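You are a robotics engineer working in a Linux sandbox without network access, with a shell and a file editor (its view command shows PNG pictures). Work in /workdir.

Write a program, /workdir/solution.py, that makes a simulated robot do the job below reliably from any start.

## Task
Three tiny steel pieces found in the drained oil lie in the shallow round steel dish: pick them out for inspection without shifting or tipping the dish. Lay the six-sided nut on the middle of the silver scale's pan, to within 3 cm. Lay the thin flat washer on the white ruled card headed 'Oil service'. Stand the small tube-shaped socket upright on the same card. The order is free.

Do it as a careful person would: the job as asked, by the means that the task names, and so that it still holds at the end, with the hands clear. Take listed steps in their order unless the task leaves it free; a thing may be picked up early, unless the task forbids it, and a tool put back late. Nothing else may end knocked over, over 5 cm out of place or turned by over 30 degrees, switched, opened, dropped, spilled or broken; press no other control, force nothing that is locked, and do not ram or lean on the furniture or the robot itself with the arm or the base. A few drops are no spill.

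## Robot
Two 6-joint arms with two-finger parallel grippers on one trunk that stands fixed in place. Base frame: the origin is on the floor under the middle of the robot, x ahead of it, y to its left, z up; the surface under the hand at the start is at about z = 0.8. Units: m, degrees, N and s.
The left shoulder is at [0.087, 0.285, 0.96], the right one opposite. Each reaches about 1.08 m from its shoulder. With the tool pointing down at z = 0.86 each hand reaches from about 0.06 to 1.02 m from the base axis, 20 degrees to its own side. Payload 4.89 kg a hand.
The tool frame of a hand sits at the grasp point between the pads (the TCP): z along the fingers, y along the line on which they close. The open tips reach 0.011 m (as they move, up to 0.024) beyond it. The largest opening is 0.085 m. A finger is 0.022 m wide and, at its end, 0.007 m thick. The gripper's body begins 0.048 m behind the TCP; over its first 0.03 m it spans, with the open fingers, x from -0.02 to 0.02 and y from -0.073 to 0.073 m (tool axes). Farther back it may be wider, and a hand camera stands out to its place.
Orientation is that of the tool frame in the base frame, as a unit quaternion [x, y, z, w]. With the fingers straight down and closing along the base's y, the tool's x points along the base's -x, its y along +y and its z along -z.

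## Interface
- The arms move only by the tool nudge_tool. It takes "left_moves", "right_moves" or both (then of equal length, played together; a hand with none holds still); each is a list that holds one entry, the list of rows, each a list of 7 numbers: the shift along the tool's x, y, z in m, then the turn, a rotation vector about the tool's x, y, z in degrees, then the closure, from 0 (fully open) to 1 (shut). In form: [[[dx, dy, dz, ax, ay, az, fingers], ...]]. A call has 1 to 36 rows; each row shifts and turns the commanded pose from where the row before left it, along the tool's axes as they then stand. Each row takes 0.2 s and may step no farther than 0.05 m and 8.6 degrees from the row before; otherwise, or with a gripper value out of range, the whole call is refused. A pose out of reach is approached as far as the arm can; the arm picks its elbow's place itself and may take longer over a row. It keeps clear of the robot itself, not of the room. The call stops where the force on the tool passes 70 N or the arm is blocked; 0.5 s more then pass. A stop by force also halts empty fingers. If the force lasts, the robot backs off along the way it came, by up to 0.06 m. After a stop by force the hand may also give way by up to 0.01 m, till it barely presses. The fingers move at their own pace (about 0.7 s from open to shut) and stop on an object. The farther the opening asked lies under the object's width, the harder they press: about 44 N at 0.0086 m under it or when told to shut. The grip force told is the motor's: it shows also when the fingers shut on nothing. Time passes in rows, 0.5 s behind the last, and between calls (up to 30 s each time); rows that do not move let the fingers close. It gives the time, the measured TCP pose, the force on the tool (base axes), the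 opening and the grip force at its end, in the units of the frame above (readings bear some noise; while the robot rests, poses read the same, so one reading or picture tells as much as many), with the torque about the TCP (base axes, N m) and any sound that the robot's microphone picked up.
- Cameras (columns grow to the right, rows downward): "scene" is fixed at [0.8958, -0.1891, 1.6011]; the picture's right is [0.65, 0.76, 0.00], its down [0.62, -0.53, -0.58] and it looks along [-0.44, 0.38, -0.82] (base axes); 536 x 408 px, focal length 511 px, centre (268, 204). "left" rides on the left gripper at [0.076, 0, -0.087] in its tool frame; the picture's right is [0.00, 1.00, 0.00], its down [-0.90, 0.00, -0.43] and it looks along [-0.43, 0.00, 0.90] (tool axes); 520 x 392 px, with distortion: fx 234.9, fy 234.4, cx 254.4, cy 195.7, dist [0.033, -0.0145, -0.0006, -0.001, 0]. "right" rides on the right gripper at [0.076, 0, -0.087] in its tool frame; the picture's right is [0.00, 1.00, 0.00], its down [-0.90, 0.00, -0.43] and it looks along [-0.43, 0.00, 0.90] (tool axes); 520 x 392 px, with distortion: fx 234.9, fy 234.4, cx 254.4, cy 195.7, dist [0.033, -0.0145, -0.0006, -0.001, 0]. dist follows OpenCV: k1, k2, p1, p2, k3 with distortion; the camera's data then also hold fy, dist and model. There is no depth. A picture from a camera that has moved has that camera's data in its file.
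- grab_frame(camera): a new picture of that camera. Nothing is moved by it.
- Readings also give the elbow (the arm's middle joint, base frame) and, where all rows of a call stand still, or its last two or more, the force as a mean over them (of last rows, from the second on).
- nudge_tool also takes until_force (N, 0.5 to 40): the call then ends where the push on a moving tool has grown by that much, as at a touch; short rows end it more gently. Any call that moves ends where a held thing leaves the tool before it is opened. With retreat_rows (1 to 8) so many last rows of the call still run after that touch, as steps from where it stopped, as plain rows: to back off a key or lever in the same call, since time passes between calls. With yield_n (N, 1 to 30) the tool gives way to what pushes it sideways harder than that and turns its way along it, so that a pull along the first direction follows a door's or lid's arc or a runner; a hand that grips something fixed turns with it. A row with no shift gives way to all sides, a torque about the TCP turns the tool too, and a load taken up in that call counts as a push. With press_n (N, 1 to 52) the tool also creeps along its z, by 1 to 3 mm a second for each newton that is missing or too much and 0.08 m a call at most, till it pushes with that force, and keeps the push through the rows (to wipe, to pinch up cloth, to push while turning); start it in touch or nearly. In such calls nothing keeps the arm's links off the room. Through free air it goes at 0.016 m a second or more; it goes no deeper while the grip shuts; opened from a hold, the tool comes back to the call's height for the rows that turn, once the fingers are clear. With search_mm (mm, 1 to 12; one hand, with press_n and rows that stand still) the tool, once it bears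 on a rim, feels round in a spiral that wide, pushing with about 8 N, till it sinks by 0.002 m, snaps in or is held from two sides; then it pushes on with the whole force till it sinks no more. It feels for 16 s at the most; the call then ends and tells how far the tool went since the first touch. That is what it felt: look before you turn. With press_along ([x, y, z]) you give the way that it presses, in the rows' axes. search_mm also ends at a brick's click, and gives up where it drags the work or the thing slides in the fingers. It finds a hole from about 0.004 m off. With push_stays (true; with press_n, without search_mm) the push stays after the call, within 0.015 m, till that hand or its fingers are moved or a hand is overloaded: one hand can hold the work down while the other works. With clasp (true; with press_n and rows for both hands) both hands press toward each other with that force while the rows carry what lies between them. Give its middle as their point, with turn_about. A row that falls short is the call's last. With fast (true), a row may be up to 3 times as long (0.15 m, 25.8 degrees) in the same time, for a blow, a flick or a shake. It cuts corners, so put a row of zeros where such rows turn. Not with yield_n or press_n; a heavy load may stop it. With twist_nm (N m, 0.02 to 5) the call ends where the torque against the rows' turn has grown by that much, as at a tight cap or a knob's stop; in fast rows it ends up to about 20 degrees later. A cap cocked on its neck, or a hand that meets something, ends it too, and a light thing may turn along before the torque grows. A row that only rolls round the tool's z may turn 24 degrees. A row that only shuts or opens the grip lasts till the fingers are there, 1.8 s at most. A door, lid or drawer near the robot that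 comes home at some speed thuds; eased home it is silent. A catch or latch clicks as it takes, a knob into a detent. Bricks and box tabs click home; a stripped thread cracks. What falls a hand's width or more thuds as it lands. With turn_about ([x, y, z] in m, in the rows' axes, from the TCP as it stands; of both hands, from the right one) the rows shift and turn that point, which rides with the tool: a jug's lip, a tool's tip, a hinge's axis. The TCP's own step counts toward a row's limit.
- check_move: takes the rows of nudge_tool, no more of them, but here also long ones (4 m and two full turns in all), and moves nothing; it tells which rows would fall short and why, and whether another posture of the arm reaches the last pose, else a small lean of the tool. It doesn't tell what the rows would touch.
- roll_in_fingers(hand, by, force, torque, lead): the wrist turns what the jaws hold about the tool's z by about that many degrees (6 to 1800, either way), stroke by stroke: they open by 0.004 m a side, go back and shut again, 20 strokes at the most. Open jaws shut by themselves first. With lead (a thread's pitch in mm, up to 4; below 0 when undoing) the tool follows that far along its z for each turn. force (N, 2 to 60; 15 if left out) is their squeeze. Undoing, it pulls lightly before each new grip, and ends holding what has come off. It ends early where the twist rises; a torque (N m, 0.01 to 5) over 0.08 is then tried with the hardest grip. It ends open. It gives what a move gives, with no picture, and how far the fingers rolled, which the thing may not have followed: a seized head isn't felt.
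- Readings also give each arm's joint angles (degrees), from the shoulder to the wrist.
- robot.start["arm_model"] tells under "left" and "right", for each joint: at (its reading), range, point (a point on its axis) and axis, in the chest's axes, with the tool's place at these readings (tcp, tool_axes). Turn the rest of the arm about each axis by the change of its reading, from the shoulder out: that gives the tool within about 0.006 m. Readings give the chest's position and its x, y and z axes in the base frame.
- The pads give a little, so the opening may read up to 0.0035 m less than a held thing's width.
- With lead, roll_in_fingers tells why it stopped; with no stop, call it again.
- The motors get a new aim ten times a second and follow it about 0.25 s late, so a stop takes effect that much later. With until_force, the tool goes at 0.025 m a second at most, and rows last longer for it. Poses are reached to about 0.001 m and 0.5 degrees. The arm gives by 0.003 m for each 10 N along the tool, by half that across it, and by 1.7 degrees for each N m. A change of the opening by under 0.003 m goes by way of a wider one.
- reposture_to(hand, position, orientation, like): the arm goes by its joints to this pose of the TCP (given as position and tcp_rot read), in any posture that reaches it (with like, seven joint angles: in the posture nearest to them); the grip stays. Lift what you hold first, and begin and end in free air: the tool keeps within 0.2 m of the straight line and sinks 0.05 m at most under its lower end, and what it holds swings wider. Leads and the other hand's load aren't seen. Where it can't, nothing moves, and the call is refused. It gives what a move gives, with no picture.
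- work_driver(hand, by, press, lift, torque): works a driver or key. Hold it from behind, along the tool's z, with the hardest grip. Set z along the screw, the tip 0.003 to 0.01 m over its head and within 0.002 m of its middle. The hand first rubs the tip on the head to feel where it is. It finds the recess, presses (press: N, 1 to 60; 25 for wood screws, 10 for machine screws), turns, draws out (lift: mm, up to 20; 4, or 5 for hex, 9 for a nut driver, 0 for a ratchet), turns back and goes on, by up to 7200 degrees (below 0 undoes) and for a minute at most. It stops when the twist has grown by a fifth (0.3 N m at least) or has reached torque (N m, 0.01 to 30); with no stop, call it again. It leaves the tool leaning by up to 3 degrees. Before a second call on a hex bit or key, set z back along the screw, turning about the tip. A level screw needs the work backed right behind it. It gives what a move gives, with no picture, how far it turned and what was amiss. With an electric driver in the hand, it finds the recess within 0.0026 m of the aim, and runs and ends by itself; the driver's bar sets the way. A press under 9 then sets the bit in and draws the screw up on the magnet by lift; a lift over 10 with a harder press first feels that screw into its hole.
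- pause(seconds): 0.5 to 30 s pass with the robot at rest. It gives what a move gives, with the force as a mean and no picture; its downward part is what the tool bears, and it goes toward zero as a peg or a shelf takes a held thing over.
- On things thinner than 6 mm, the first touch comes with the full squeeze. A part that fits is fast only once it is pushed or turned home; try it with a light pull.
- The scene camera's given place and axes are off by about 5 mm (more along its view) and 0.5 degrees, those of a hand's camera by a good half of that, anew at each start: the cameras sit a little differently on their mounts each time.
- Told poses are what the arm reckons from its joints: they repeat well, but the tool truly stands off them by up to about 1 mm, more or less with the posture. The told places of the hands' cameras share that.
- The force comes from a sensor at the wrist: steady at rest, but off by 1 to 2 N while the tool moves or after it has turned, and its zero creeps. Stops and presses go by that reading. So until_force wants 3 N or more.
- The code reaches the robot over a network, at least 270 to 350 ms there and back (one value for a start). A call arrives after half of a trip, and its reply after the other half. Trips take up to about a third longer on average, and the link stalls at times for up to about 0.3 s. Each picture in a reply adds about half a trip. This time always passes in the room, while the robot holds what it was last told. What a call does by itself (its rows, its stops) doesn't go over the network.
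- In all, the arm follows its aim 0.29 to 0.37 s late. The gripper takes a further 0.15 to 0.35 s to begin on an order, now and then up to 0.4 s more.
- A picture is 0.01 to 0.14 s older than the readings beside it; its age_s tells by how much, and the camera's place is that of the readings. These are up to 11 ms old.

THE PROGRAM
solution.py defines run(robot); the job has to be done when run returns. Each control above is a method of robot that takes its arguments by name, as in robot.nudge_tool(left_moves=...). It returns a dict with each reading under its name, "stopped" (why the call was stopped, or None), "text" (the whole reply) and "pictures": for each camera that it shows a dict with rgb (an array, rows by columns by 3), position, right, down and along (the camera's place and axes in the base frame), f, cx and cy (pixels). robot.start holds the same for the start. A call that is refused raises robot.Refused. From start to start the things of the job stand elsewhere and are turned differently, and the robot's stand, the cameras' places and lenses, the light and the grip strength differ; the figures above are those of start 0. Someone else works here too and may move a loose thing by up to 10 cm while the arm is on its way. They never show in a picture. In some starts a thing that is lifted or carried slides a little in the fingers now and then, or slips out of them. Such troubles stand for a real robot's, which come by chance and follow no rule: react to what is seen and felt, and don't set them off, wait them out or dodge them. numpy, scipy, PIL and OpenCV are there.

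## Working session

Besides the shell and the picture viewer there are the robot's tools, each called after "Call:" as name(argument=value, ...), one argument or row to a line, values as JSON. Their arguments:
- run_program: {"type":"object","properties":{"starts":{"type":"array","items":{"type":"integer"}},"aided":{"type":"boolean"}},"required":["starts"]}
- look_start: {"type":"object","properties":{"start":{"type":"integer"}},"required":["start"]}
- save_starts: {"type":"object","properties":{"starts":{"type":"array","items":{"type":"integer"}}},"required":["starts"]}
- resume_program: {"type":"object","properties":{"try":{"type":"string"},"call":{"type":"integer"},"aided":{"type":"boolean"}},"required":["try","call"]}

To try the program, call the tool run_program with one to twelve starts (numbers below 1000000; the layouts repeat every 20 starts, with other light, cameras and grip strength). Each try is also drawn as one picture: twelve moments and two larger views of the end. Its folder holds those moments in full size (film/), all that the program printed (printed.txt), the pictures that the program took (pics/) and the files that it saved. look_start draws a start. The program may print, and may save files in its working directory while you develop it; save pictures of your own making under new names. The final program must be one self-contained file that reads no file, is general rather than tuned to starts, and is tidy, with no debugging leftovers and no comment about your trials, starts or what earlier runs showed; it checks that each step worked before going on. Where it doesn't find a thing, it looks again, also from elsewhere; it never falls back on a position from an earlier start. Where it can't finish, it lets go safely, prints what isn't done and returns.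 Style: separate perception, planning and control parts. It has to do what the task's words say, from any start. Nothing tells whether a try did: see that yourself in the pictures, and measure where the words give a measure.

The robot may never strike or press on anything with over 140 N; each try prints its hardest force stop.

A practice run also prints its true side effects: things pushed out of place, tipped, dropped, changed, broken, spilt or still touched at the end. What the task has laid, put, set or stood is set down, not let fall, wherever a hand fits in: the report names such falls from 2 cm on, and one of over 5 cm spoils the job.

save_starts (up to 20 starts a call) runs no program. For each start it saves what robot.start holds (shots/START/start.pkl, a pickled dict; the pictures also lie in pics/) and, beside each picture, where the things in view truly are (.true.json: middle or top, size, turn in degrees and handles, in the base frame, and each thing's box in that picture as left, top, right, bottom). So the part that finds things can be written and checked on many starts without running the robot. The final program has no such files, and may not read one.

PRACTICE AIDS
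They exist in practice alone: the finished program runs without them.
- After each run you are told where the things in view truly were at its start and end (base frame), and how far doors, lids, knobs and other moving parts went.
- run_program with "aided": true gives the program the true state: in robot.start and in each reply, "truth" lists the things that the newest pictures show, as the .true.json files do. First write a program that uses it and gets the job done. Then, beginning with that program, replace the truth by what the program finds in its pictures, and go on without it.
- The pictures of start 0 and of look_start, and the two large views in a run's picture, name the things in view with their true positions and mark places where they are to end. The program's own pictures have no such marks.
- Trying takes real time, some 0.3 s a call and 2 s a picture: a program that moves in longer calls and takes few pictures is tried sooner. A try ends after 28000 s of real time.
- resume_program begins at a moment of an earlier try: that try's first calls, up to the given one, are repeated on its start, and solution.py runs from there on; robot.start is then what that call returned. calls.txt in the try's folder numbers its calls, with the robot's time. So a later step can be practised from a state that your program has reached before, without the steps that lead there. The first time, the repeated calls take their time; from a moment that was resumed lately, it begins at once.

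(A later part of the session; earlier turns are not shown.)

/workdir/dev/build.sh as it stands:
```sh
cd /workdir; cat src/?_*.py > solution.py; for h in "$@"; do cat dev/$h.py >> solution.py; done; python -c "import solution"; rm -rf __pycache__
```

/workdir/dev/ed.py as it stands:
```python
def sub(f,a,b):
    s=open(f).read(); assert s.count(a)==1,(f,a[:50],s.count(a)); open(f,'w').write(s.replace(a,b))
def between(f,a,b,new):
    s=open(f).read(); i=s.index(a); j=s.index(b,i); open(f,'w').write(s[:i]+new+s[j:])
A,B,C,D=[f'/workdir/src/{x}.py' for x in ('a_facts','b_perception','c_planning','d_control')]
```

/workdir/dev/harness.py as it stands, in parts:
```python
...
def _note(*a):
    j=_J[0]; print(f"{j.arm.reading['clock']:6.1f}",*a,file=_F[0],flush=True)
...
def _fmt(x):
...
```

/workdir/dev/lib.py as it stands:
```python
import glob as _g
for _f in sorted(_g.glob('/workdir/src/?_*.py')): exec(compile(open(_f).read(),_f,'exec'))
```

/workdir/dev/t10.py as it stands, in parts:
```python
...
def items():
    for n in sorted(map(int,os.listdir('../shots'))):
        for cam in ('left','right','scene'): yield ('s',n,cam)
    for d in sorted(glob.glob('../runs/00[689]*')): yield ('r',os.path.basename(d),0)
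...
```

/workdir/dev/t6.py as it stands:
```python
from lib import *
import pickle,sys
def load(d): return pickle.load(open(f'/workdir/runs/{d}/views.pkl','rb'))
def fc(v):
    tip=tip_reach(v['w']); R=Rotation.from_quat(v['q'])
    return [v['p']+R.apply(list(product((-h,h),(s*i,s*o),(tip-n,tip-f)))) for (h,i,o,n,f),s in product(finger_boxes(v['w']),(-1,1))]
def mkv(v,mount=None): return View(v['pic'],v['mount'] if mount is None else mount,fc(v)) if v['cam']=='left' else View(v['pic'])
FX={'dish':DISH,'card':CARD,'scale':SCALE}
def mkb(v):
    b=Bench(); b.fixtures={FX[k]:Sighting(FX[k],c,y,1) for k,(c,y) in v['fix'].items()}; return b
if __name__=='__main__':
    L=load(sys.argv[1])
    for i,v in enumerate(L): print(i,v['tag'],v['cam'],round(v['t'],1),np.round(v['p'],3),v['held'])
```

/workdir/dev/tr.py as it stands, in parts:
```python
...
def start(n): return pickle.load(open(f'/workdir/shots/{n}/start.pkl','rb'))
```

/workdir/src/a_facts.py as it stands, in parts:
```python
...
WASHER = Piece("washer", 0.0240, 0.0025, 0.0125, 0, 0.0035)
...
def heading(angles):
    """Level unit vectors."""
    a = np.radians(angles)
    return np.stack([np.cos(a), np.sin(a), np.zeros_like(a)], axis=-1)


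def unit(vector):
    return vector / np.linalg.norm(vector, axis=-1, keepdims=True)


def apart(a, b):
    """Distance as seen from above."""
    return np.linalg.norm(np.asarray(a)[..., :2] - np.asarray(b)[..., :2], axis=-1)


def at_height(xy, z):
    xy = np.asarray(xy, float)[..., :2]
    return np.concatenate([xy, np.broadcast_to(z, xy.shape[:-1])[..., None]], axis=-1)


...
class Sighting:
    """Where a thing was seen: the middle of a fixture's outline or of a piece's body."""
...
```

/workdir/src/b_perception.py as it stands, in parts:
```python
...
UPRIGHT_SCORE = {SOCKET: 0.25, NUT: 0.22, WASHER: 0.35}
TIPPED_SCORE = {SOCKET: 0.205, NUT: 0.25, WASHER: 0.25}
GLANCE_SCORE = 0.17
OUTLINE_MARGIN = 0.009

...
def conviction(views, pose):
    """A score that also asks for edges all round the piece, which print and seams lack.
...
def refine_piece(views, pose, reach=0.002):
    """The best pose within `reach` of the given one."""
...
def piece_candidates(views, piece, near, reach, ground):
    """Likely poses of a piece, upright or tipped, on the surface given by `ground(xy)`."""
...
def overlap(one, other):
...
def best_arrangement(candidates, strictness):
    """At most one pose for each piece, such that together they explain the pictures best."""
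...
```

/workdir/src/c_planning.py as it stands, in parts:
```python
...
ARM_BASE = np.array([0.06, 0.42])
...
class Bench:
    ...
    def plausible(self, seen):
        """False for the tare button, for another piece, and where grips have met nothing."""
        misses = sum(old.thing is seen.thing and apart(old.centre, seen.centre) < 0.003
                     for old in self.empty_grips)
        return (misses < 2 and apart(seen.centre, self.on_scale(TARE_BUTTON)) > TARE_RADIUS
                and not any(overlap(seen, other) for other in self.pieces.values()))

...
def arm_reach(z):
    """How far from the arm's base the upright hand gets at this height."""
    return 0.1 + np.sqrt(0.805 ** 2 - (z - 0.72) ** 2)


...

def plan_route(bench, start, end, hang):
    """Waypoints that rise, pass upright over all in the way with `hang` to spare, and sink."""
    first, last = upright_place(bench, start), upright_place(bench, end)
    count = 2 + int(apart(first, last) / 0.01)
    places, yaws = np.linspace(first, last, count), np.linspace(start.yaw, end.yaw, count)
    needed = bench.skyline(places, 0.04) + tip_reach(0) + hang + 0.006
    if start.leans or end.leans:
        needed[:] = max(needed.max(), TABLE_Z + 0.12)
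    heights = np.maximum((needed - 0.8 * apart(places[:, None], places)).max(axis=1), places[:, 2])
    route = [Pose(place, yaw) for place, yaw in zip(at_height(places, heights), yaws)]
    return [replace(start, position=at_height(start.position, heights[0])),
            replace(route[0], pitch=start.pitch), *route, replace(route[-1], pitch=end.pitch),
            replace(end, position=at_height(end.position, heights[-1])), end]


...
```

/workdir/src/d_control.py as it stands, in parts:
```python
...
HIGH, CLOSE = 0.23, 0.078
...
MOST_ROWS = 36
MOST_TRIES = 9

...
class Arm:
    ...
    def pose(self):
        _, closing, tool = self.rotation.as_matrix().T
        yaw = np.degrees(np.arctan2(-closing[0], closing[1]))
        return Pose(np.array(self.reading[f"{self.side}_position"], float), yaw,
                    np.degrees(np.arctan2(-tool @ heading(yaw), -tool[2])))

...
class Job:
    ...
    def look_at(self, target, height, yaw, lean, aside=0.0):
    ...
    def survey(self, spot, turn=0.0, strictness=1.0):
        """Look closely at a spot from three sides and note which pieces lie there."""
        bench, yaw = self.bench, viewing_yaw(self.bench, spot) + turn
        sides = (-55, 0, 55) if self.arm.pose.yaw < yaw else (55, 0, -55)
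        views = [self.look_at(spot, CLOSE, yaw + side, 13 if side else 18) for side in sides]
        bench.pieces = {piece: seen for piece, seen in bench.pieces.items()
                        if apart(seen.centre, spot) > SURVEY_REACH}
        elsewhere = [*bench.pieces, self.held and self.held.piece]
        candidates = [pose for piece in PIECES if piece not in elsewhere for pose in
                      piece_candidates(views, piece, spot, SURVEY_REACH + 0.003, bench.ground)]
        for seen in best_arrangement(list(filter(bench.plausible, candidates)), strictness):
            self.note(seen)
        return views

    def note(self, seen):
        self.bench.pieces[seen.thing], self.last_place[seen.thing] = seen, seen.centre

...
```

View /workdir/dev/m.png

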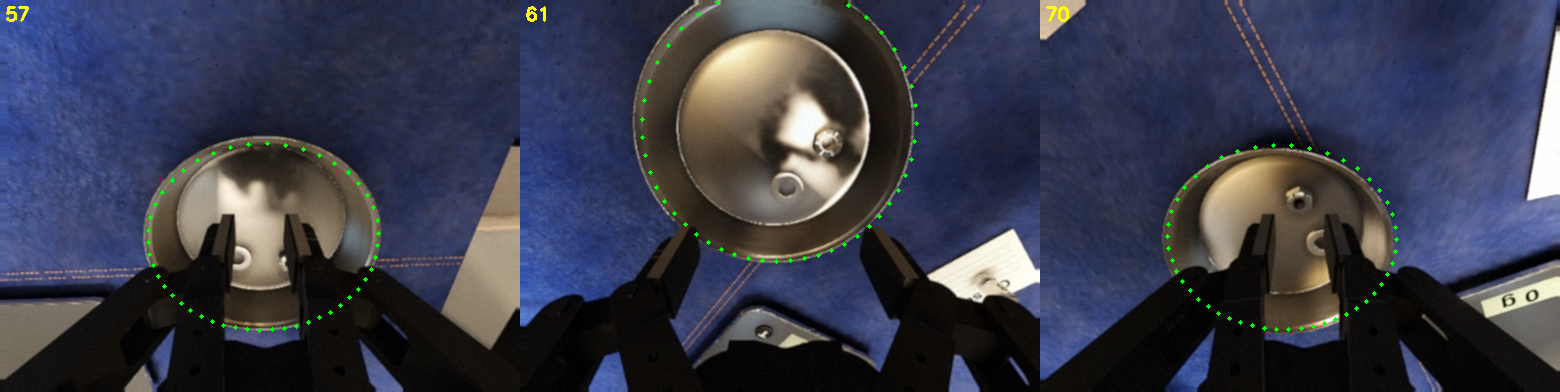

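```bash
cd /workdir/runs/019_start41; grep -B3 -m2 "did not arrive" log.txt | cut -c1-150; cd /workdir/dev; cat > t23.py <<'EOF'
from t6 import *
L=load('019_start41')
for v in L:
    if 'exp' in v and v['exp'][3]:
        n,c,y,t=v['exp']; s=Sighting(WASHER,c,y,0,True); V=mkv(v); r=refine_piece([V],s); print(round(v['t']),c.round(3),round(r.score,2),round(conviction([V],r),2))
EOF
python t23.py
```

```text
 634.7 survey [0.9108 0.2005 0.818 ] -20.0 1.0 -> .
 634.7       mv 4 [0.8906, 0.1038, 0.8779] [-2.7, -0.3, -1.3] 0.0853 0.1 
 640.6       mv 15 [0.891, 0.113, 0.9803] [-2.3, -1.1, -1.4] 0.0853 0.0 
 643.2 survey !! the hand did not arrive (out of reach)
--
1106.6 survey [0.9108 0.2705 0.818 ] 20.0 1.0 -> .
1106.6       mv 10 [0.9018, 0.1592, 0.8786] [0.0, -0.3, 0.0] 0.0853 0.2 
1113.6       mv 15 [0.9011, 0.1611, 0.9938] [-0.4, -0.9, -0.1] 0.0853 0.1 
1115.9 survey !! the hand did not arrive (out of reach)
247 [0.597 0.069 0.826] 0.44 0.23
251 [0.597 0.069 0.826] 0.67 0.26
276 [0.509 0.36  0.814] 0.81 0.32
896 [0.706 0.277 0.812] 0.13 0.03
1509 [0.528 0.364 0.814] -0.02 -0.08
2092 [0.51  0.361 0.814] 0.93 0.47
2096 [0.51  0.361 0.814] 0.72 0.15
```

```bash
cd /workdir/dev && cat > /tmp/e.py <<'EOF'
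import sys; sys.path.insert(0,'/workdir/dev')
from ed import *
sub(B,'NUT: 0.25, WASHER: 0.25}','NUT: 0.25, WASHER: 0.18}')
sub(B,'GLANCE_SCORE = 0.17\n','GLANCE_SCORE, FACE_SCORE = 0.17, 0.35\n')
sub(D,'''        for seen in best_arrangement(list(filter(bench.plausible, candidates)), strictness):
            self.note(seen)
        return views
''','''        for seen in self.confirmed(list(filter(bench.plausible, candidates)), strictness):
            self.note(seen)
        return views

    def confirmed(self, candidates, strictness):
        """The best arrangement; a washer on edge counts only if a look at its face bears it out."""
        found = best_arrangement(candidates, strictness)
        for seen in filter(lambda pose: pose.on_edge, found):
            view = self.look_at(seen.centre, CLOSE, (seen.yaw + 90) % 180 - 90, 30)
            if refine_piece([view], seen).score < FACE_SCORE:
                others = [pose for pose in candidates if not (pose.on_edge and overlap(pose, seen))]
                return self.confirmed(others, strictness)
        return found
''')
sub(C,'''def plan_route(''','''def within_reach(pose):
    """The pose, drawn in toward the arm's base as far as its height requires."""
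    over = apart(pose.position, ARM_BASE) - arm_reach(pose.position[2])
    inward = unit(at_height(ARM_BASE - pose.position[:2], 0.0))
    return replace(pose, position=pose.position + max(over, 0.0) * inward)


def plan_route(''')
sub(C,'''    return [replace(start, position=at_height(start.position, heights[0])),
            replace(route[0], pitch=start.pitch), *route, replace(route[-1], pitch=end.pitch),
            replace(end, position=at_height(end.position, heights[-1])), end]
''','''    route = [replace(start, position=at_height(start.position, heights[0])),
             replace(route[0], pitch=start.pitch), *route, replace(route[-1], pitch=end.pitch),
             replace(end, position=at_height(end.position, heights[-1]))]
    return [*map(within_reach, route), end]
''')
EOF
python /tmp/e.py; cat > t24.py <<'EOF'
from t6 import *
L=[v for v in load('019_start41') if v['tag'].endswith('survey')]; i=0; o=[]
Y=[np.degrees(np.arctan2(-(M:=Rotation.from_quat(v['q']).as_matrix())[0,1],M[1,1])) for v in L]
while i<len(L)-2:
    if abs(abs(Y[i]-Y[i+2])-110)<2 and abs(Y[i]+Y[i+2]-2*Y[i+1])<3:
        spot=L[i+1]['p']-0.0224*heading(Y[i+1]); t=L[i+2]['T']['washer']
        if t['tilt']==90 and apart(spot,t['centre'])<0.056:
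            C=[p for p in piece_candidates([mkv(v) for v in L[i:i+3]],WASHER,spot,0.058,mkb(L[i]).ground) if p.tipped]
            print(round(L[i]['t']),round(Y[i+1]),apart(spot,t['centre']).round(3),'true',max([round(p.score,2) for p in C if apart(p.centre,t['centre'])<0.004],default=None),'false',max(round(p.score,2) for p in C if apart(p.centre,t['centre'])>0.008))
        i+=3
    else: i+=1
EOF
python t24.py
```

```text
231 0 0.031 true 0.3 false -0.01
282 -20 0.002 true 0.17 false 0.1
305 -20 0.03 true 0.25 false 0.15
317 -20 0.03 true 0.28 false 0.16
330 -20 0.001 true 0.13 false 0.03
735 -20 0.001 true 0.13 false 0.08
758 -20 0.03 true 0.22 false 0.14
770 -20 0.003 true 0.16 false 0.1
784 -20 0.031 true 0.28 false 0.21
797 -20 0.002 true 0.18 false 0.1
1055 20 0.03 true 0.18 false 0.18
1068 20 0.03 true 0.08 false 0.17
1463 19 0.029 true 0.16 false 0.12
1475 20 0.03 true 0.1 false 0.24
1492 20 0.018 true 0.15 false 0.13
1515 0 0.018 true 0.23 false 0.16
1536 0 0.03 true 0.27 false 0.0
1549 0 0.002 true 0.15 false 0.09
2060 0 0.03 true 0.24 false 0.12
2073 0 0.002 true 0.22 false 0.12
```

```bash
cd /workdir/dev && cat > /tmp/e.py <<'EOF'
import sys; sys.path.insert(0,'/workdir/dev')
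from ed import *
sub(B,'NUT: 0.25, WASHER: 0.18}','NUT: 0.25, WASHER: 0.10}')
between(D,'''        for seen in self.confirmed(''','''    def note(''','''        distinct = [pose for pose in candidates if not pose.on_edge and bench.plausible(pose)]
        for seen in best_arrangement(distinct, strictness):
            self.note(seen)
        self.check_streaks([pose for pose in candidates if pose.on_edge])
        return views

    def check_streaks(self, streaks):
        """From above a washer on edge is a mere streak; it counts only once its face is seen."""
        for streak in sorted(streaks, key=lambda pose: -pose.score)[:3]:
            if WASHER in self.bench.pieces or streak.score < TIPPED_SCORE[WASHER]:
                return
            if self.bench.plausible(streak):
                view = self.look_at(streak.centre, CLOSE, (streak.yaw + 90) % 180 - 90, 30)
                if refine_piece([view], streak).score >= FACE_SCORE:
                    self.note(streak)

''')
EOF
python /tmp/e.py; cat >> harness.py <<'EOF'
def _rp(views,pose,reach=0.002,_f=refine_piece):
    r=_f(views,pose,reach)
    if len(views)==1 and pose.on_edge: _note('face',_fmt(pose),round(r.score,2))
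    return r
refine_piece=_rp
EOF
sh build.sh harness resume
```

```text
(no output)
```

Call:
resume_program(
  try="018_start41",
  call=74,
  aided=true,
)

```text
start 41: the program ran to its end; ended at 924 s after 325 calls; force stops 0; side effects: none; picture: runs/020_start41/film.png
truly, at the start (base frame, m): nut middle [0.57, 0.025, 0.818], turned -90.0 degrees; kitchen scale pan top [0.828, 0.2, 0.818], turned -90.0 degrees; washer middle [0.59, 0.075, 0.815], turned -90.0 degrees; index card middle [0.488, 0.366, 0.801], turned 164.0 degrees; wrench socket middle [0.54, 0.065, 0.828], turned -90.0 degrees; steel parts dish middle [0.57, 0.05, 0.821], turned -90.0 degrees; short tape strip middle [0.737, -0.26, 0.868], turned -93.0 degrees; kitchen scale tare button middle [0.724, 0.145, 0.819], slid to -0.0 (shut 0.0, open 0.002); taped engine oil bottle middle [0.795, -0.233, 0.835], turned -93.0 degrees; long tape strip middle [0.788, -0.252, 0.868], turned -93.0 degrees; kinked tape strip middle [0.812, -0.262, 0.867], turned -93.0 degrees; oil type note middle [0.711, -0.334, 0.8], its own corners [[0.689, -0.286, 0.8], [0.688, -0.382, 0.802], [0.733, -0.383, 0.8], [0.734, -0.287, 0.8]], 100% lying open; kitchen scale middle [0.81, 0.2, 0.809], turned -90.0 degrees; measuring jug middle [0.81, 0.42, 0.872], turned 110.0 degrees; oil bottle cap middle [0.907, -0.224, 0.835], turned -93.0 degrees; long funnel middle [0.784, -0.358, 0.824], turned 118.0 degrees
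truly, at the end (base frame, m): nut middle [0.827, 0.2, 0.822], turned -120.0 degrees; kitchen scale pan top [0.828, 0.2, 0.818], turned -90.0 degrees; washer middle [0.509, 0.361, 0.803], turned -166.0 degrees; index card middle [0.488, 0.366, 0.801], turned 164.0 degrees; wrench socket middle [0.467, 0.371, 0.816], turned -54.0 degrees; steel parts dish middle [0.57, 0.05, 0.821], turned -90.0 degrees; measuring jug middle [0.81, 0.42, 0.872], turned 110.0 degrees; kitchen scale tare button middle [0.724, 0.145, 0.819], slid to -0.0 (shut 0.0, open 0.002); kitchen scale middle [0.81, 0.2, 0.809], turned -90.0 degrees; oil type note middle [0.711, -0.334, 0.8], its own corners [[0.689, -0.286, 0.8], [0.688, -0.382, 0.802], [0.733, -0.383, 0.8], [0.734, -0.287, 0.8]], 100% lying open; short tape strip middle [0.737, -0.26, 0.868], turned -93.0 degrees
truly, parts that move: kitchen scale tare button slides from 0 (shut) to 2 (open) mm: -0 at the start, -0 to -0 on the way, -0 at the end
Done: the socket on the card.
Done: the nut on the scale.
Done: the washer on the card.
```

```bash
cd /workdir/runs/020_start41; grep -v " mv " log.txt | grep -v -E "survey|best_arrangement -> *$|locate_fixture" | grep -E "washer|plan_|pick|lower|deliver|cpu" | cut -c1-150 | head -40
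```

```text
 229.1 face <washer [0.4455 0.3783 0.814 ] y82 s0.12 TIPPED err[-151.5  310.3  -12. ] tilt90> 0.31
 246.1 face <washer [0.5969 0.0686 0.826 ] y140 s0.30 TIPPED err[-0.1  0.6  0. ] tilt90> 0.62
 246.1 plan_grasp -> C(P([0.5969 0.0686 0.8371],-40,0),span0.0240,play0.011,turn0.0,off0.000,r0.032)
 250.6 face <washer [0.5969 0.0686 0.826 ] y140 s0.30 TIPPED err[-0.1  0.6  0. ] tilt90> 0.41
 250.6 glimpse <washer [0.5961 0.0681 0.826 ] y148 s0.41 TIPPED err[-0.9  0.1  0. ] tilt90>
 254.4 face <washer [0.5969 0.0686 0.826 ] y140 s0.30 TIPPED err[-0.1  0.6  0. ] tilt90> 0.65
 254.4 glimpse <washer [0.5972 0.0692 0.826 ] y138 s0.65 TIPPED err[0.2 1.2 0. ] tilt90>
 262.2 pick -> None
 262.2 plan_grasp -> C(P([0.5089 0.3608 0.8251],0,0),span0.0240,play0.011,turn0.0,off0.000,r0.317)
 262.2 plan_grasp -> C(P([0.5089 0.3608 0.8251],10,0),span0.0240,play0.011,turn0.0,off0.000,r0.317)
 262.2 plan_grasp -> C(P([0.4971 0.3629 0.8274],-10,-32),span0.0240,play0.011,turn90.0,off0.012,r0.317)
 262.2 plan_release -> C(P([0.509  0.3608 0.8261],-10,0),span0.0240,play0.011,turn0.0,off0.000,r0.317)
 274.6 lower P([0.509  0.3608 0.8261],-10,0) -> True
 279.5 face <washer [0.5089 0.3608 0.814 ] y170 s0.00 TIPPED err[-1.1  0.8  0. ] tilt90> 0.81
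 279.5 glimpse <washer [0.5099 0.3611 0.814 ] y173 s0.81 TIPPED err[-0.1  1.1  0. ] tilt90>
 279.5 deliver -> None
 325.6 face <washer [0.5286 0.3539 0.814 ] y84 s0.10 TIPPED err[18.6 -6.1  0. ] tilt90> 0.03
 343.3 face <washer [0.5097 0.3617 0.814 ] y170 s0.28 TIPPED err[-0.3  1.7  0. ] tilt90> 0.9
 376.6 face <washer [0.4332 0.408  0.814 ] y150 s0.18 TIPPED err[-76.8  48.    0. ] tilt90> 0.28
 381.6 face <washer [0.4411 0.3798 0.814 ] y78 s0.10 TIPPED err[-68.9  19.8   0. ] tilt90> 0.21
 383.7 face <washer [0.4423 0.3799 0.814 ] y78 s0.10 TIPPED err[-67.7  19.9   0. ] tilt90> 0.29
 403.4 face <washer [0.4193 0.3603 0.812 ] y0 s0.25 TIPPED err[-90.7   0.3  -2. ] tilt90> 0.23
 423.1 face <washer [0.706  0.2782 0.812 ] y142 s0.22 TIPPED err[196.  -81.8  -2. ] tilt90> 0.2
 504.4 face <washer [0.7056 0.1241 0.812 ] y38 s0.18 TIPPED err[ 195.6 -235.9   -2. ] tilt90> 0.12
 527.3 face <washer [0.49  0.096 0.812] y75 s0.18 TIPPED err[ -20. -264.   -2.] tilt90> 0.23
 532.9 face <washer [0.522  0.0881 0.812 ] y162 s0.14 TIPPED err[  12.  -271.9   -2. ] tilt90> 0.14
 580.9 face <washer [0.62   0.0827 0.812 ] y50 s0.15 TIPPED err[ 110.  -277.3   -2. ] tilt90> 0.13
 689.8 face <washer [0.8931 0.2836 0.83  ] y82 s0.16 TIPPED err[383.1 -76.4  16. ] tilt90> 0.14
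 693.2 face <washer [0.8548 0.2841 0.83  ] y72 s0.14 TIPPED err[344.8 -75.9  16. ] tilt90> 0.16
 768.5 face <washer [0.398 0.096 0.812] y78 s0.15 TIPPED err[-112. -264.   -2.] tilt90> 0.24
 770.7 face <washer [0.397  0.1022 0.812 ] y80 s0.12 TIPPED err[-113.  -257.8   -2. ] tilt90> 0.27
 797.0 face <washer [0.7115 0.1166 0.812 ] y60 s0.17 TIPPED err[ 201.5 -243.4   -2. ] tilt90> 0.09
 812.9 face <washer [0.7247 0.1158 0.83  ] y104 s0.20 TIPPED err[ 214.7 -244.2   16. ] tilt90> 0.11
 818.1 face <washer [0.7066 0.1224 0.812 ] y40 s0.20 TIPPED err[ 196.6 -237.6   -2. ] tilt90> 0.1
 820.5 face <washer [0.7039 0.1254 0.812 ] y28 s0.19 TIPPED err[ 193.9 -234.6   -2. ] tilt90> 0.06
 843.6 face <washer [0.5099 0.3614 0.814 ] y-8 s0.11 TIPPED err[-0.1  1.4  0. ] tilt90> 0.89
 843.6 plan_grasp -> C(P([0.498  0.3632 0.8274],-8,-32),span0.0240,play0.011,turn90.0,off0.012,r0.318)
 848.6 face <washer [0.5099 0.3614 0.814 ] y-8 s0.11 TIPPED err[-0.1  1.4  0. ] tilt90> 0.84
 848.6 glimpse <washer [0.5099 0.3606 0.814 ] y-6 s0.84 TIPPED err[-0.1  0.6  0. ] tilt90>
 852.8 face <washer [0.5099 0.3614 0.814 ] y-8 s0.11 TIPPED err[-0.1  1.4  0. ] tilt90> 0.71
```

```bash
cd /workdir/dev && cat > /tmp/e.py <<'EOF'
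import sys; sys.path.insert(0,'/workdir/dev')
from ed import *
sub(B,'NUT: 0.25, WASHER: 0.10}','NUT: 0.25, WASHER: 0.08}')
sub(B,'0.17, 0.35\n','0.17, 0.45\n')
sub(D,'''        bench.pieces = {piece: seen for piece, seen in bench.pieces.items()
''','''        earlier = list(bench.pieces.values())
        bench.pieces = {piece: seen for piece, seen in bench.pieces.items()
''')
sub(D,'[pose for pose in candidates if pose.on_edge]','[pose for pose in earlier + candidates if pose.on_edge]')
sub(D,'''                if refine_piece([view], streak).score >= FACE_SCORE:
                    self.note(streak)
''','''                score = refine_piece([view], streak).score
                if score >= FACE_SCORE:
                    self.note(replace(streak, score=score))
''')
EOF
python /tmp/e.py; sh build.sh harness
```

```text
(no output)
```

Call:
run_program(
  starts=[41,43,44],
  aided=true,
)

```text
start 41: the program ran to its end; ended at 228 s after 96 calls; force stops 0; side effects: none; picture: runs/021_start41/film.png
truly, at the start (base frame, m): nut middle [0.57, 0.025, 0.818], turned -90.0 degrees; kitchen scale pan top [0.828, 0.2, 0.818], turned -90.0 degrees; washer middle [0.59, 0.075, 0.815], turned -90.0 degrees; index card middle [0.488, 0.366, 0.801], turned 164.0 degrees; wrench socket middle [0.54, 0.065, 0.828], turned -90.0 degrees; steel parts dish middle [0.57, 0.05, 0.821], turned -90.0 degrees; short tape strip middle [0.737, -0.26, 0.868], turned -93.0 degrees; kitchen scale tare button middle [0.724, 0.145, 0.819], slid to -0.0 (shut 0.0, open 0.002); taped engine oil bottle middle [0.795, -0.233, 0.835], turned -93.0 degrees; long tape strip middle [0.788, -0.252, 0.868], turned -93.0 degrees; kinked tape strip middle [0.812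, -0.262, 0.867], turned -93.0 degrees; oil type note middle [0.711, -0.334, 0.8], its own corners [[0.689, -0.286, 0.8], [0.688, -0.382, 0.802], [0.733, -0.383, 0.8], [0.734, -0.287, 0.8]], 100% lying open; kitchen scale middle [0.81, 0.2, 0.809], turned -90.0 degrees; measuring jug middle [0.81, 0.42, 0.872], turned 110.0 degrees; oil bottle cap middle [0.907, -0.224, 0.835], turned -93.0 degrees; long funnel middle [0.784, -0.358, 0.824], turned 118.0 degrees
truly, at the end (base frame, m): nut middle [0.826, 0.2, 0.822], turned -180.0 degrees; kitchen scale pan top [0.828, 0.2, 0.818], turned -90.0 degrees; washer middle [0.509, 0.36, 0.803], turned -139.0 degrees; index card middle [0.488, 0.366, 0.801], turned 164.0 degrees; wrench socket middle [0.467, 0.372, 0.816], turned -55.0 degrees; steel parts dish middle [0.57, 0.05, 0.821], turned -90.0 degrees; measuring jug middle [0.81, 0.42, 0.872], turned 110.0 degrees; kitchen scale tare button middle [0.724, 0.145, 0.819], slid to -0.0 (shut 0.0, open 0.002); kitchen scale middle [0.81, 0.2, 0.809], turned -90.0 degrees; oil type note middle [0.711, -0.334, 0.8], its own corners [[0.689, -0.286, 0.8], [0.688, -0.382, 0.802], [0.733, -0.383, 0.8], [0.734, -0.287, 0.8]], 100% lying open; short tape strip middle [0.737, -0.26, 0.868], turned -93.0 degrees
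truly, parts that move: kitchen scale tare button slides from 0 (shut) to 2 (open) mm: -0 at the start, -0 to -0 on the way, -0 at the end
Done: the socket on the card.
Done: the nut on the scale.
Done: the washer on the card.

start 43: the program ran to its end; ended at 287 s after 131 calls; force stops 0; side effects: none; picture: runs/021_start43/film.png
truly, at the start (base frame, m): nut middle [0.58, -0.036, 0.818], turned -90.0 degrees; kitchen scale pan top [0.838, 0.139, 0.818], turned -90.0 degrees; washer middle [0.6, 0.014, 0.815], turned -90.0 degrees; index card middle [0.491, 0.324, 0.801], turned -149.0 degrees; wrench socket middle [0.55, 0.004, 0.828], turned -90.0 degrees; steel parts dish middle [0.58, -0.011, 0.821], turned -90.0 degrees; measuring jug middle [0.82, 0.359, 0.872], turned 110.0 degrees; short tape strip middle [0.787, -0.21, 0.868], turned -93.0 degrees; long tape strip middle [0.838, -0.202, 0.868], turned -93.0 degrees; kitchen scale middle [0.82, 0.139, 0.809], turned -90.0 degrees; oil type note middle [0.761, -0.284, 0.8], its own corners [[0.739, -0.236, 0.8], [0.738, -0.332, 0.802], [0.783, -0.332, 0.8], [0.784, -0.237, 0.8]], 100% lying open; kitchen scale tare button middle [0.734, 0.084, 0.819], slid to -0.0 (shut 0.0, open 0.002); taped engine oil bottle middle [0.845, -0.183, 0.835], turned -93.0 degrees; kinked tape strip middle [0.862, -0.212, 0.867], turned -93.0 degrees
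truly, at the end (base frame, m): nut middle [0.838, 0.139, 0.822], turned -180.0 degrees; kitchen scale pan top [0.838, 0.139, 0.818], turned -90.0 degrees; washer middle [0.472, 0.314, 0.803], turned -111.0 degrees; index card middle [0.491, 0.324, 0.801], turned -149.0 degrees; wrench socket middle [0.511, 0.336, 0.816], turned -80.0 degrees; steel parts dish middle [0.58, -0.011, 0.821], turned -90.0 degrees; measuring jug middle [0.82, 0.359, 0.872], turned 110.0 degrees; kitchen scale tare button middle [0.734, 0.084, 0.819], slid to -0.0 (shut 0.0, open 0.002); kitchen scale middle [0.82, 0.139, 0.809], turned -90.0 degrees
truly, parts that move: kitchen scale tare button slides from 0 (shut) to 2 (open) mm: -0 at the start, -0 to -0 on the way, -0 at the end
Trying again: the nut slipped out of the fingers.
Trying again: the washer slipped out of the fingers.
Done: the socket on the card.
Done: the nut on the scale.
Done: the washer on the card.

start 44: the program ran to its end; ended at 362 s after 154 calls; force stops 0; side effects: none; picture: runs/021_start44/film.png
truly, at the start (base frame, m): nut middle [0.558, 0.025, 0.818], turned -90.0 degrees; kitchen scale pan top [0.816, 0.2, 0.818], turned -90.0 degrees; washer middle [0.578, 0.075, 0.815], turned -90.0 degrees; index card middle [0.513, 0.354, 0.801], turned 122.0 degrees; wrench socket middle [0.528, 0.065, 0.828], turned -90.0 degrees; steel parts dish middle [0.558, 0.05, 0.821], turned -90.0 degrees; short tape strip middle [0.687, -0.26, 0.868], turned -93.0 degrees; long tape strip middle [0.738, -0.252, 0.868], turned -93.0 degrees; taped engine oil bottle middle [0.745, -0.233, 0.835], turned -93.0 degrees; kinked tape strip middle [0.762, -0.262, 0.867], turned -93.0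 degrees; oil type note middle [0.661, -0.334, 0.8], its own corners [[0.639, -0.286, 0.8], [0.638, -0.382, 0.802], [0.683, -0.383, 0.8], [0.684, -0.287, 0.8]], 100% lying open; kitchen scale tare button middle [0.712, 0.145, 0.819], slid to -0.0 (shut 0.0, open 0.002); oil bottle cap middle [0.857, -0.224, 0.835], turned -93.0 degrees; long funnel middle [0.734, -0.358, 0.824], turned 118.0 degrees; measuring jug middle [0.798, 0.42, 0.872], turned 110.0 degrees
truly, at the end (base frame, m): nut middle [0.817, 0.2, 0.822], turned -180.0 degrees; kitchen scale pan top [0.816, 0.2, 0.818], turned -90.0 degrees; washer middle [0.526, 0.335, 0.803], turned -150.0 degrees; index card middle [0.513, 0.354, 0.801], turned 122.0 degrees; wrench socket middle [0.501, 0.373, 0.816], turned -55.0 degrees; steel parts dish middle [0.558, 0.05, 0.821], turned -90.0 degrees; measuring jug middle [0.798, 0.42, 0.872], turned 110.0 degrees; kitchen scale tare button middle [0.712, 0.145, 0.819], slid to -0.0 (shut 0.0, open 0.002); kitchen scale middle [0.798, 0.2, 0.809], turned -90.0 degrees; oil type note middle [0.661, -0.334, 0.8], its own corners [[0.639, -0.286, 0.8], [0.638, -0.382, 0.802], [0.683, -0.383, 0.8], [0.684, -0.287, 0.8]], 100% lying open; short tape strip middle [0.687, -0.26, 0.868], turned -93.0 degrees; long tape strip middle [0.738, -0.252, 0.868], turned -93.0 degrees
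truly, parts that move: kitchen scale tare button slides from 0 (shut) to 2 (open) mm: -0 at the start, -0 to -0 on the way, -0 at the end
Done: the socket on the card.
Done: the nut on the scale.
Done: the washer on the card.
```

```bash
cd /workdir/runs; for s in 41 43 44; do echo == $s; awk '/glimpse <washer/{n++} n>=2 && c<13 {print; c++}' 021_start$s/log.txt | grep -v survey | cut -c1-150 | head -9; done; echo; grep -E "MOVED|face|cpu" 021_start44/log.txt | cut -c1-140
```

```text
== 41
 160.5 glimpse <washer [0.5899 0.0756 0.8152] y0 s0.63 err[-0.1  0.6  0.3] tilt0>
 160.5       mv 15 [0.59, 0.0755, 0.837] [0.1, 0.2, 1.0] 0.0347 0.4 stopped in row 12 (left hand): the force on the tool changed
 164.3       mv 6 [0.5895, 0.0756, 0.8381] [-1.2, 1.3, 4.7] 0.0235 16.4 
 167.2 pick -> None
 167.2 plan_release -> C(P([0.5088 0.3606 0.8261],0,0),span0.0240,play0.011,turn0.0,off0.000,r0.317)
 167.2       mv 19 [0.5094, 0.3605, 0.8636] [-1.4, -0.6, -1.2] 0.0235 16.5  [-0.0004  0.0005 -0.0226] 0
 172.0       mv 15 [0.5097, 0.3605, 0.8321] [-0.2, 0.1, 0.1] 0.0235 15.6  [-0.0007  0.0005 -0.0231] 0
 176.6       mv 13 [0.5094, 0.3606, 0.8265] [-0.1, -0.2, 0.5] 0.0235 15.5 stopped in row 7 (left hand): the force on the tool changed  [-0.0004  0.000
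 178.9 lower P([0.5088 0.3606 0.8261],0,0) -> True
== 43
 187.0 glimpse <washer [0.5999 0.015  0.8152] y0 s0.57 err[-0.1  1.   0.3] tilt0>
 187.0       mv 14 [0.5996, 0.0139, 0.8366] [0.2, 0.3, 0.5] 0.0348 0.0 stopped in row 10 (left hand): the force on the tool changed
 190.3       mv 6 [0.5996, 0.0139, 0.8376] [-0.8, 0.1, 5.2] 0.0236 10.3 
 193.3 pick -> None
 193.3 plan_release -> C(P([0.4716 0.3132 0.826 ],0,0),span0.0240,play0.011,turn0.0,off0.001,r0.338)
 193.3       mv 21 [0.5113, 0.2199, 0.8549] [-0.1, 0.7, -0.8] 0.0208 0.0 stopped in row 16 (left hand): the held thing left the tool; [ 0.0357 -0.0849
 197.3 deliver !! the washer slipped out of the fingers
 197.3       mv 5 [0.5115, 0.2195, 0.8782] [0.2, 0.5, -1.0] 0.0208 0.3 
 199.2       mv 6 [0.5471, 0.1559, 1.0305] [0.2, 0.7, -1.7] 0.0852 0.0 
== 44
 161.7 glimpse <washer [0.5789 0.0749 0.8152] y0 s0.65 err[ 0.9 -0.1  0.3] tilt0>
 161.7       mv 15 [0.5783, 0.0745, 0.8378] [0.3, 0.5, 1.5] 0.0347 0.2 stopped in row 11 (left hand): the force on the tool changed
 165.3       mv 6 [0.5783, 0.0747, 0.8387] [-2.7, 1.2, 5.6] 0.0238 13.6 
 168.4 pick -> None
 168.4 plan_release -> C(P([0.5254 0.3354 0.8267],-10,0),span0.0240,play0.011,turn0.0,off0.000,r0.288)
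 168.4       mv 18 [0.5257, 0.3349, 0.865] [-0.2, 0.4, -0.4] 0.0238 13.5  [ 0.0003  0.0001 -0.023 ] 0
 173.1       mv 15 [0.5259, 0.3351, 0.8324] [-0.3, 0.6, 0.5] 0.0238 13.6  [ 0.0001 -0.0001 -0.0234] 0
 177.7       mv 13 [0.5259, 0.3351, 0.8269] [0.4, -0.7, 0.5] 0.0238 13.7 stopped in row 7 (left hand): the force on the tool changed  [ 0.0001 -0.0001
 180.1 lower P([0.5254 0.3354 0.8267],-10,0) -> True

 190.7   MOVED nut [0.815, 0.2, 0.822] [0.856, 0.246, 0.822] 0
 361.5 cpu 39.905926146
```

```bash
cd /workdir; sed -i 's/^MOST_TRIES = 9/MOST_TRIES = 12/' src/d_control.py; sh dev/build.sh harness resume
```

```text
(no output)
```

Call:
resume_program(
  try="018_start41",
  call=74,
)

```text
start 41: the program ran to its end; ended at 389 s after 101 calls; force stops 0; side effects: none; picture: runs/022_start41/film.png
truly, at the start (base frame, m): nut middle [0.57, 0.025, 0.818], turned -90.0 degrees; kitchen scale pan top [0.828, 0.2, 0.818], turned -90.0 degrees; washer middle [0.59, 0.075, 0.815], turned -90.0 degrees; index card middle [0.488, 0.366, 0.801], turned 164.0 degrees; wrench socket middle [0.54, 0.065, 0.828], turned -90.0 degrees; steel parts dish middle [0.57, 0.05, 0.821], turned -90.0 degrees; short tape strip middle [0.737, -0.26, 0.868], turned -93.0 degrees; kitchen scale tare button middle [0.724, 0.145, 0.819], slid to -0.0 (shut 0.0, open 0.002); taped engine oil bottle middle [0.795, -0.233, 0.835], turned -93.0 degrees; long tape strip middle [0.788, -0.252, 0.868], turned -93.0 degrees; kinked tape strip middle [0.812, -0.262, 0.867], turned -93.0 degrees; oil type note middle [0.711, -0.334, 0.8], its own corners [[0.689, -0.286, 0.8], [0.688, -0.382, 0.802], [0.733, -0.383, 0.8], [0.734, -0.287, 0.8]], 100% lying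 open; kitchen scale middle [0.81, 0.2, 0.809], turned -90.0 degrees; measuring jug middle [0.81, 0.42, 0.872], turned 110.0 degrees; oil bottle cap middle [0.907, -0.224, 0.835], turned -93.0 degrees; long funnel middle [0.784, -0.358, 0.824], turned 118.0 degrees
truly, at the end (base frame, m): nut middle [0.827, 0.2, 0.822], turned -120.0 degrees; kitchen scale pan top [0.828, 0.2, 0.818], turned -90.0 degrees; washer middle [0.509, 0.361, 0.803], turned -165.0 degrees; index card middle [0.488, 0.366, 0.801], turned 164.0 degrees; wrench socket middle [0.467, 0.371, 0.816], turned -54.0 degrees; steel parts dish middle [0.57, 0.05, 0.821], turned -90.0 degrees; measuring jug middle [0.81, 0.42, 0.872], turned 110.0 degrees; kitchen scale tare button middle [0.724, 0.145, 0.819], slid to -0.0 (shut 0.0, open 0.002); kitchen scale middle [0.81, 0.2, 0.809], turned -90.0 degrees; oil type note middle [0.711, -0.334, 0.8], its own corners [[0.689, -0.286, 0.8], [0.688, -0.382, 0.802], [0.733, -0.383, 0.8], [0.734, -0.287, 0.8]], 100% lying open; short tape strip middle [0.737, -0.26, 0.868], turned -93.0 degrees
truly, parts that move: kitchen scale tare button slides from 0 (shut) to 2 (open) mm: -0 at the start, -0 to -0 on the way, -0 at the end
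Done: the socket on the card.
Done: the nut on the scale.
Done: the washer on the card.
```

```bash
cd /workdir; sh dev/build.sh; awk 'length>100' solution.py | wc -l; grep -c -E "truth|pickle|open\(|harness|dev only" solution.py; md5sum solution.py
```

```text
0
0
a4dc9dd46614d0b082300fc613fef011  solution.py
```

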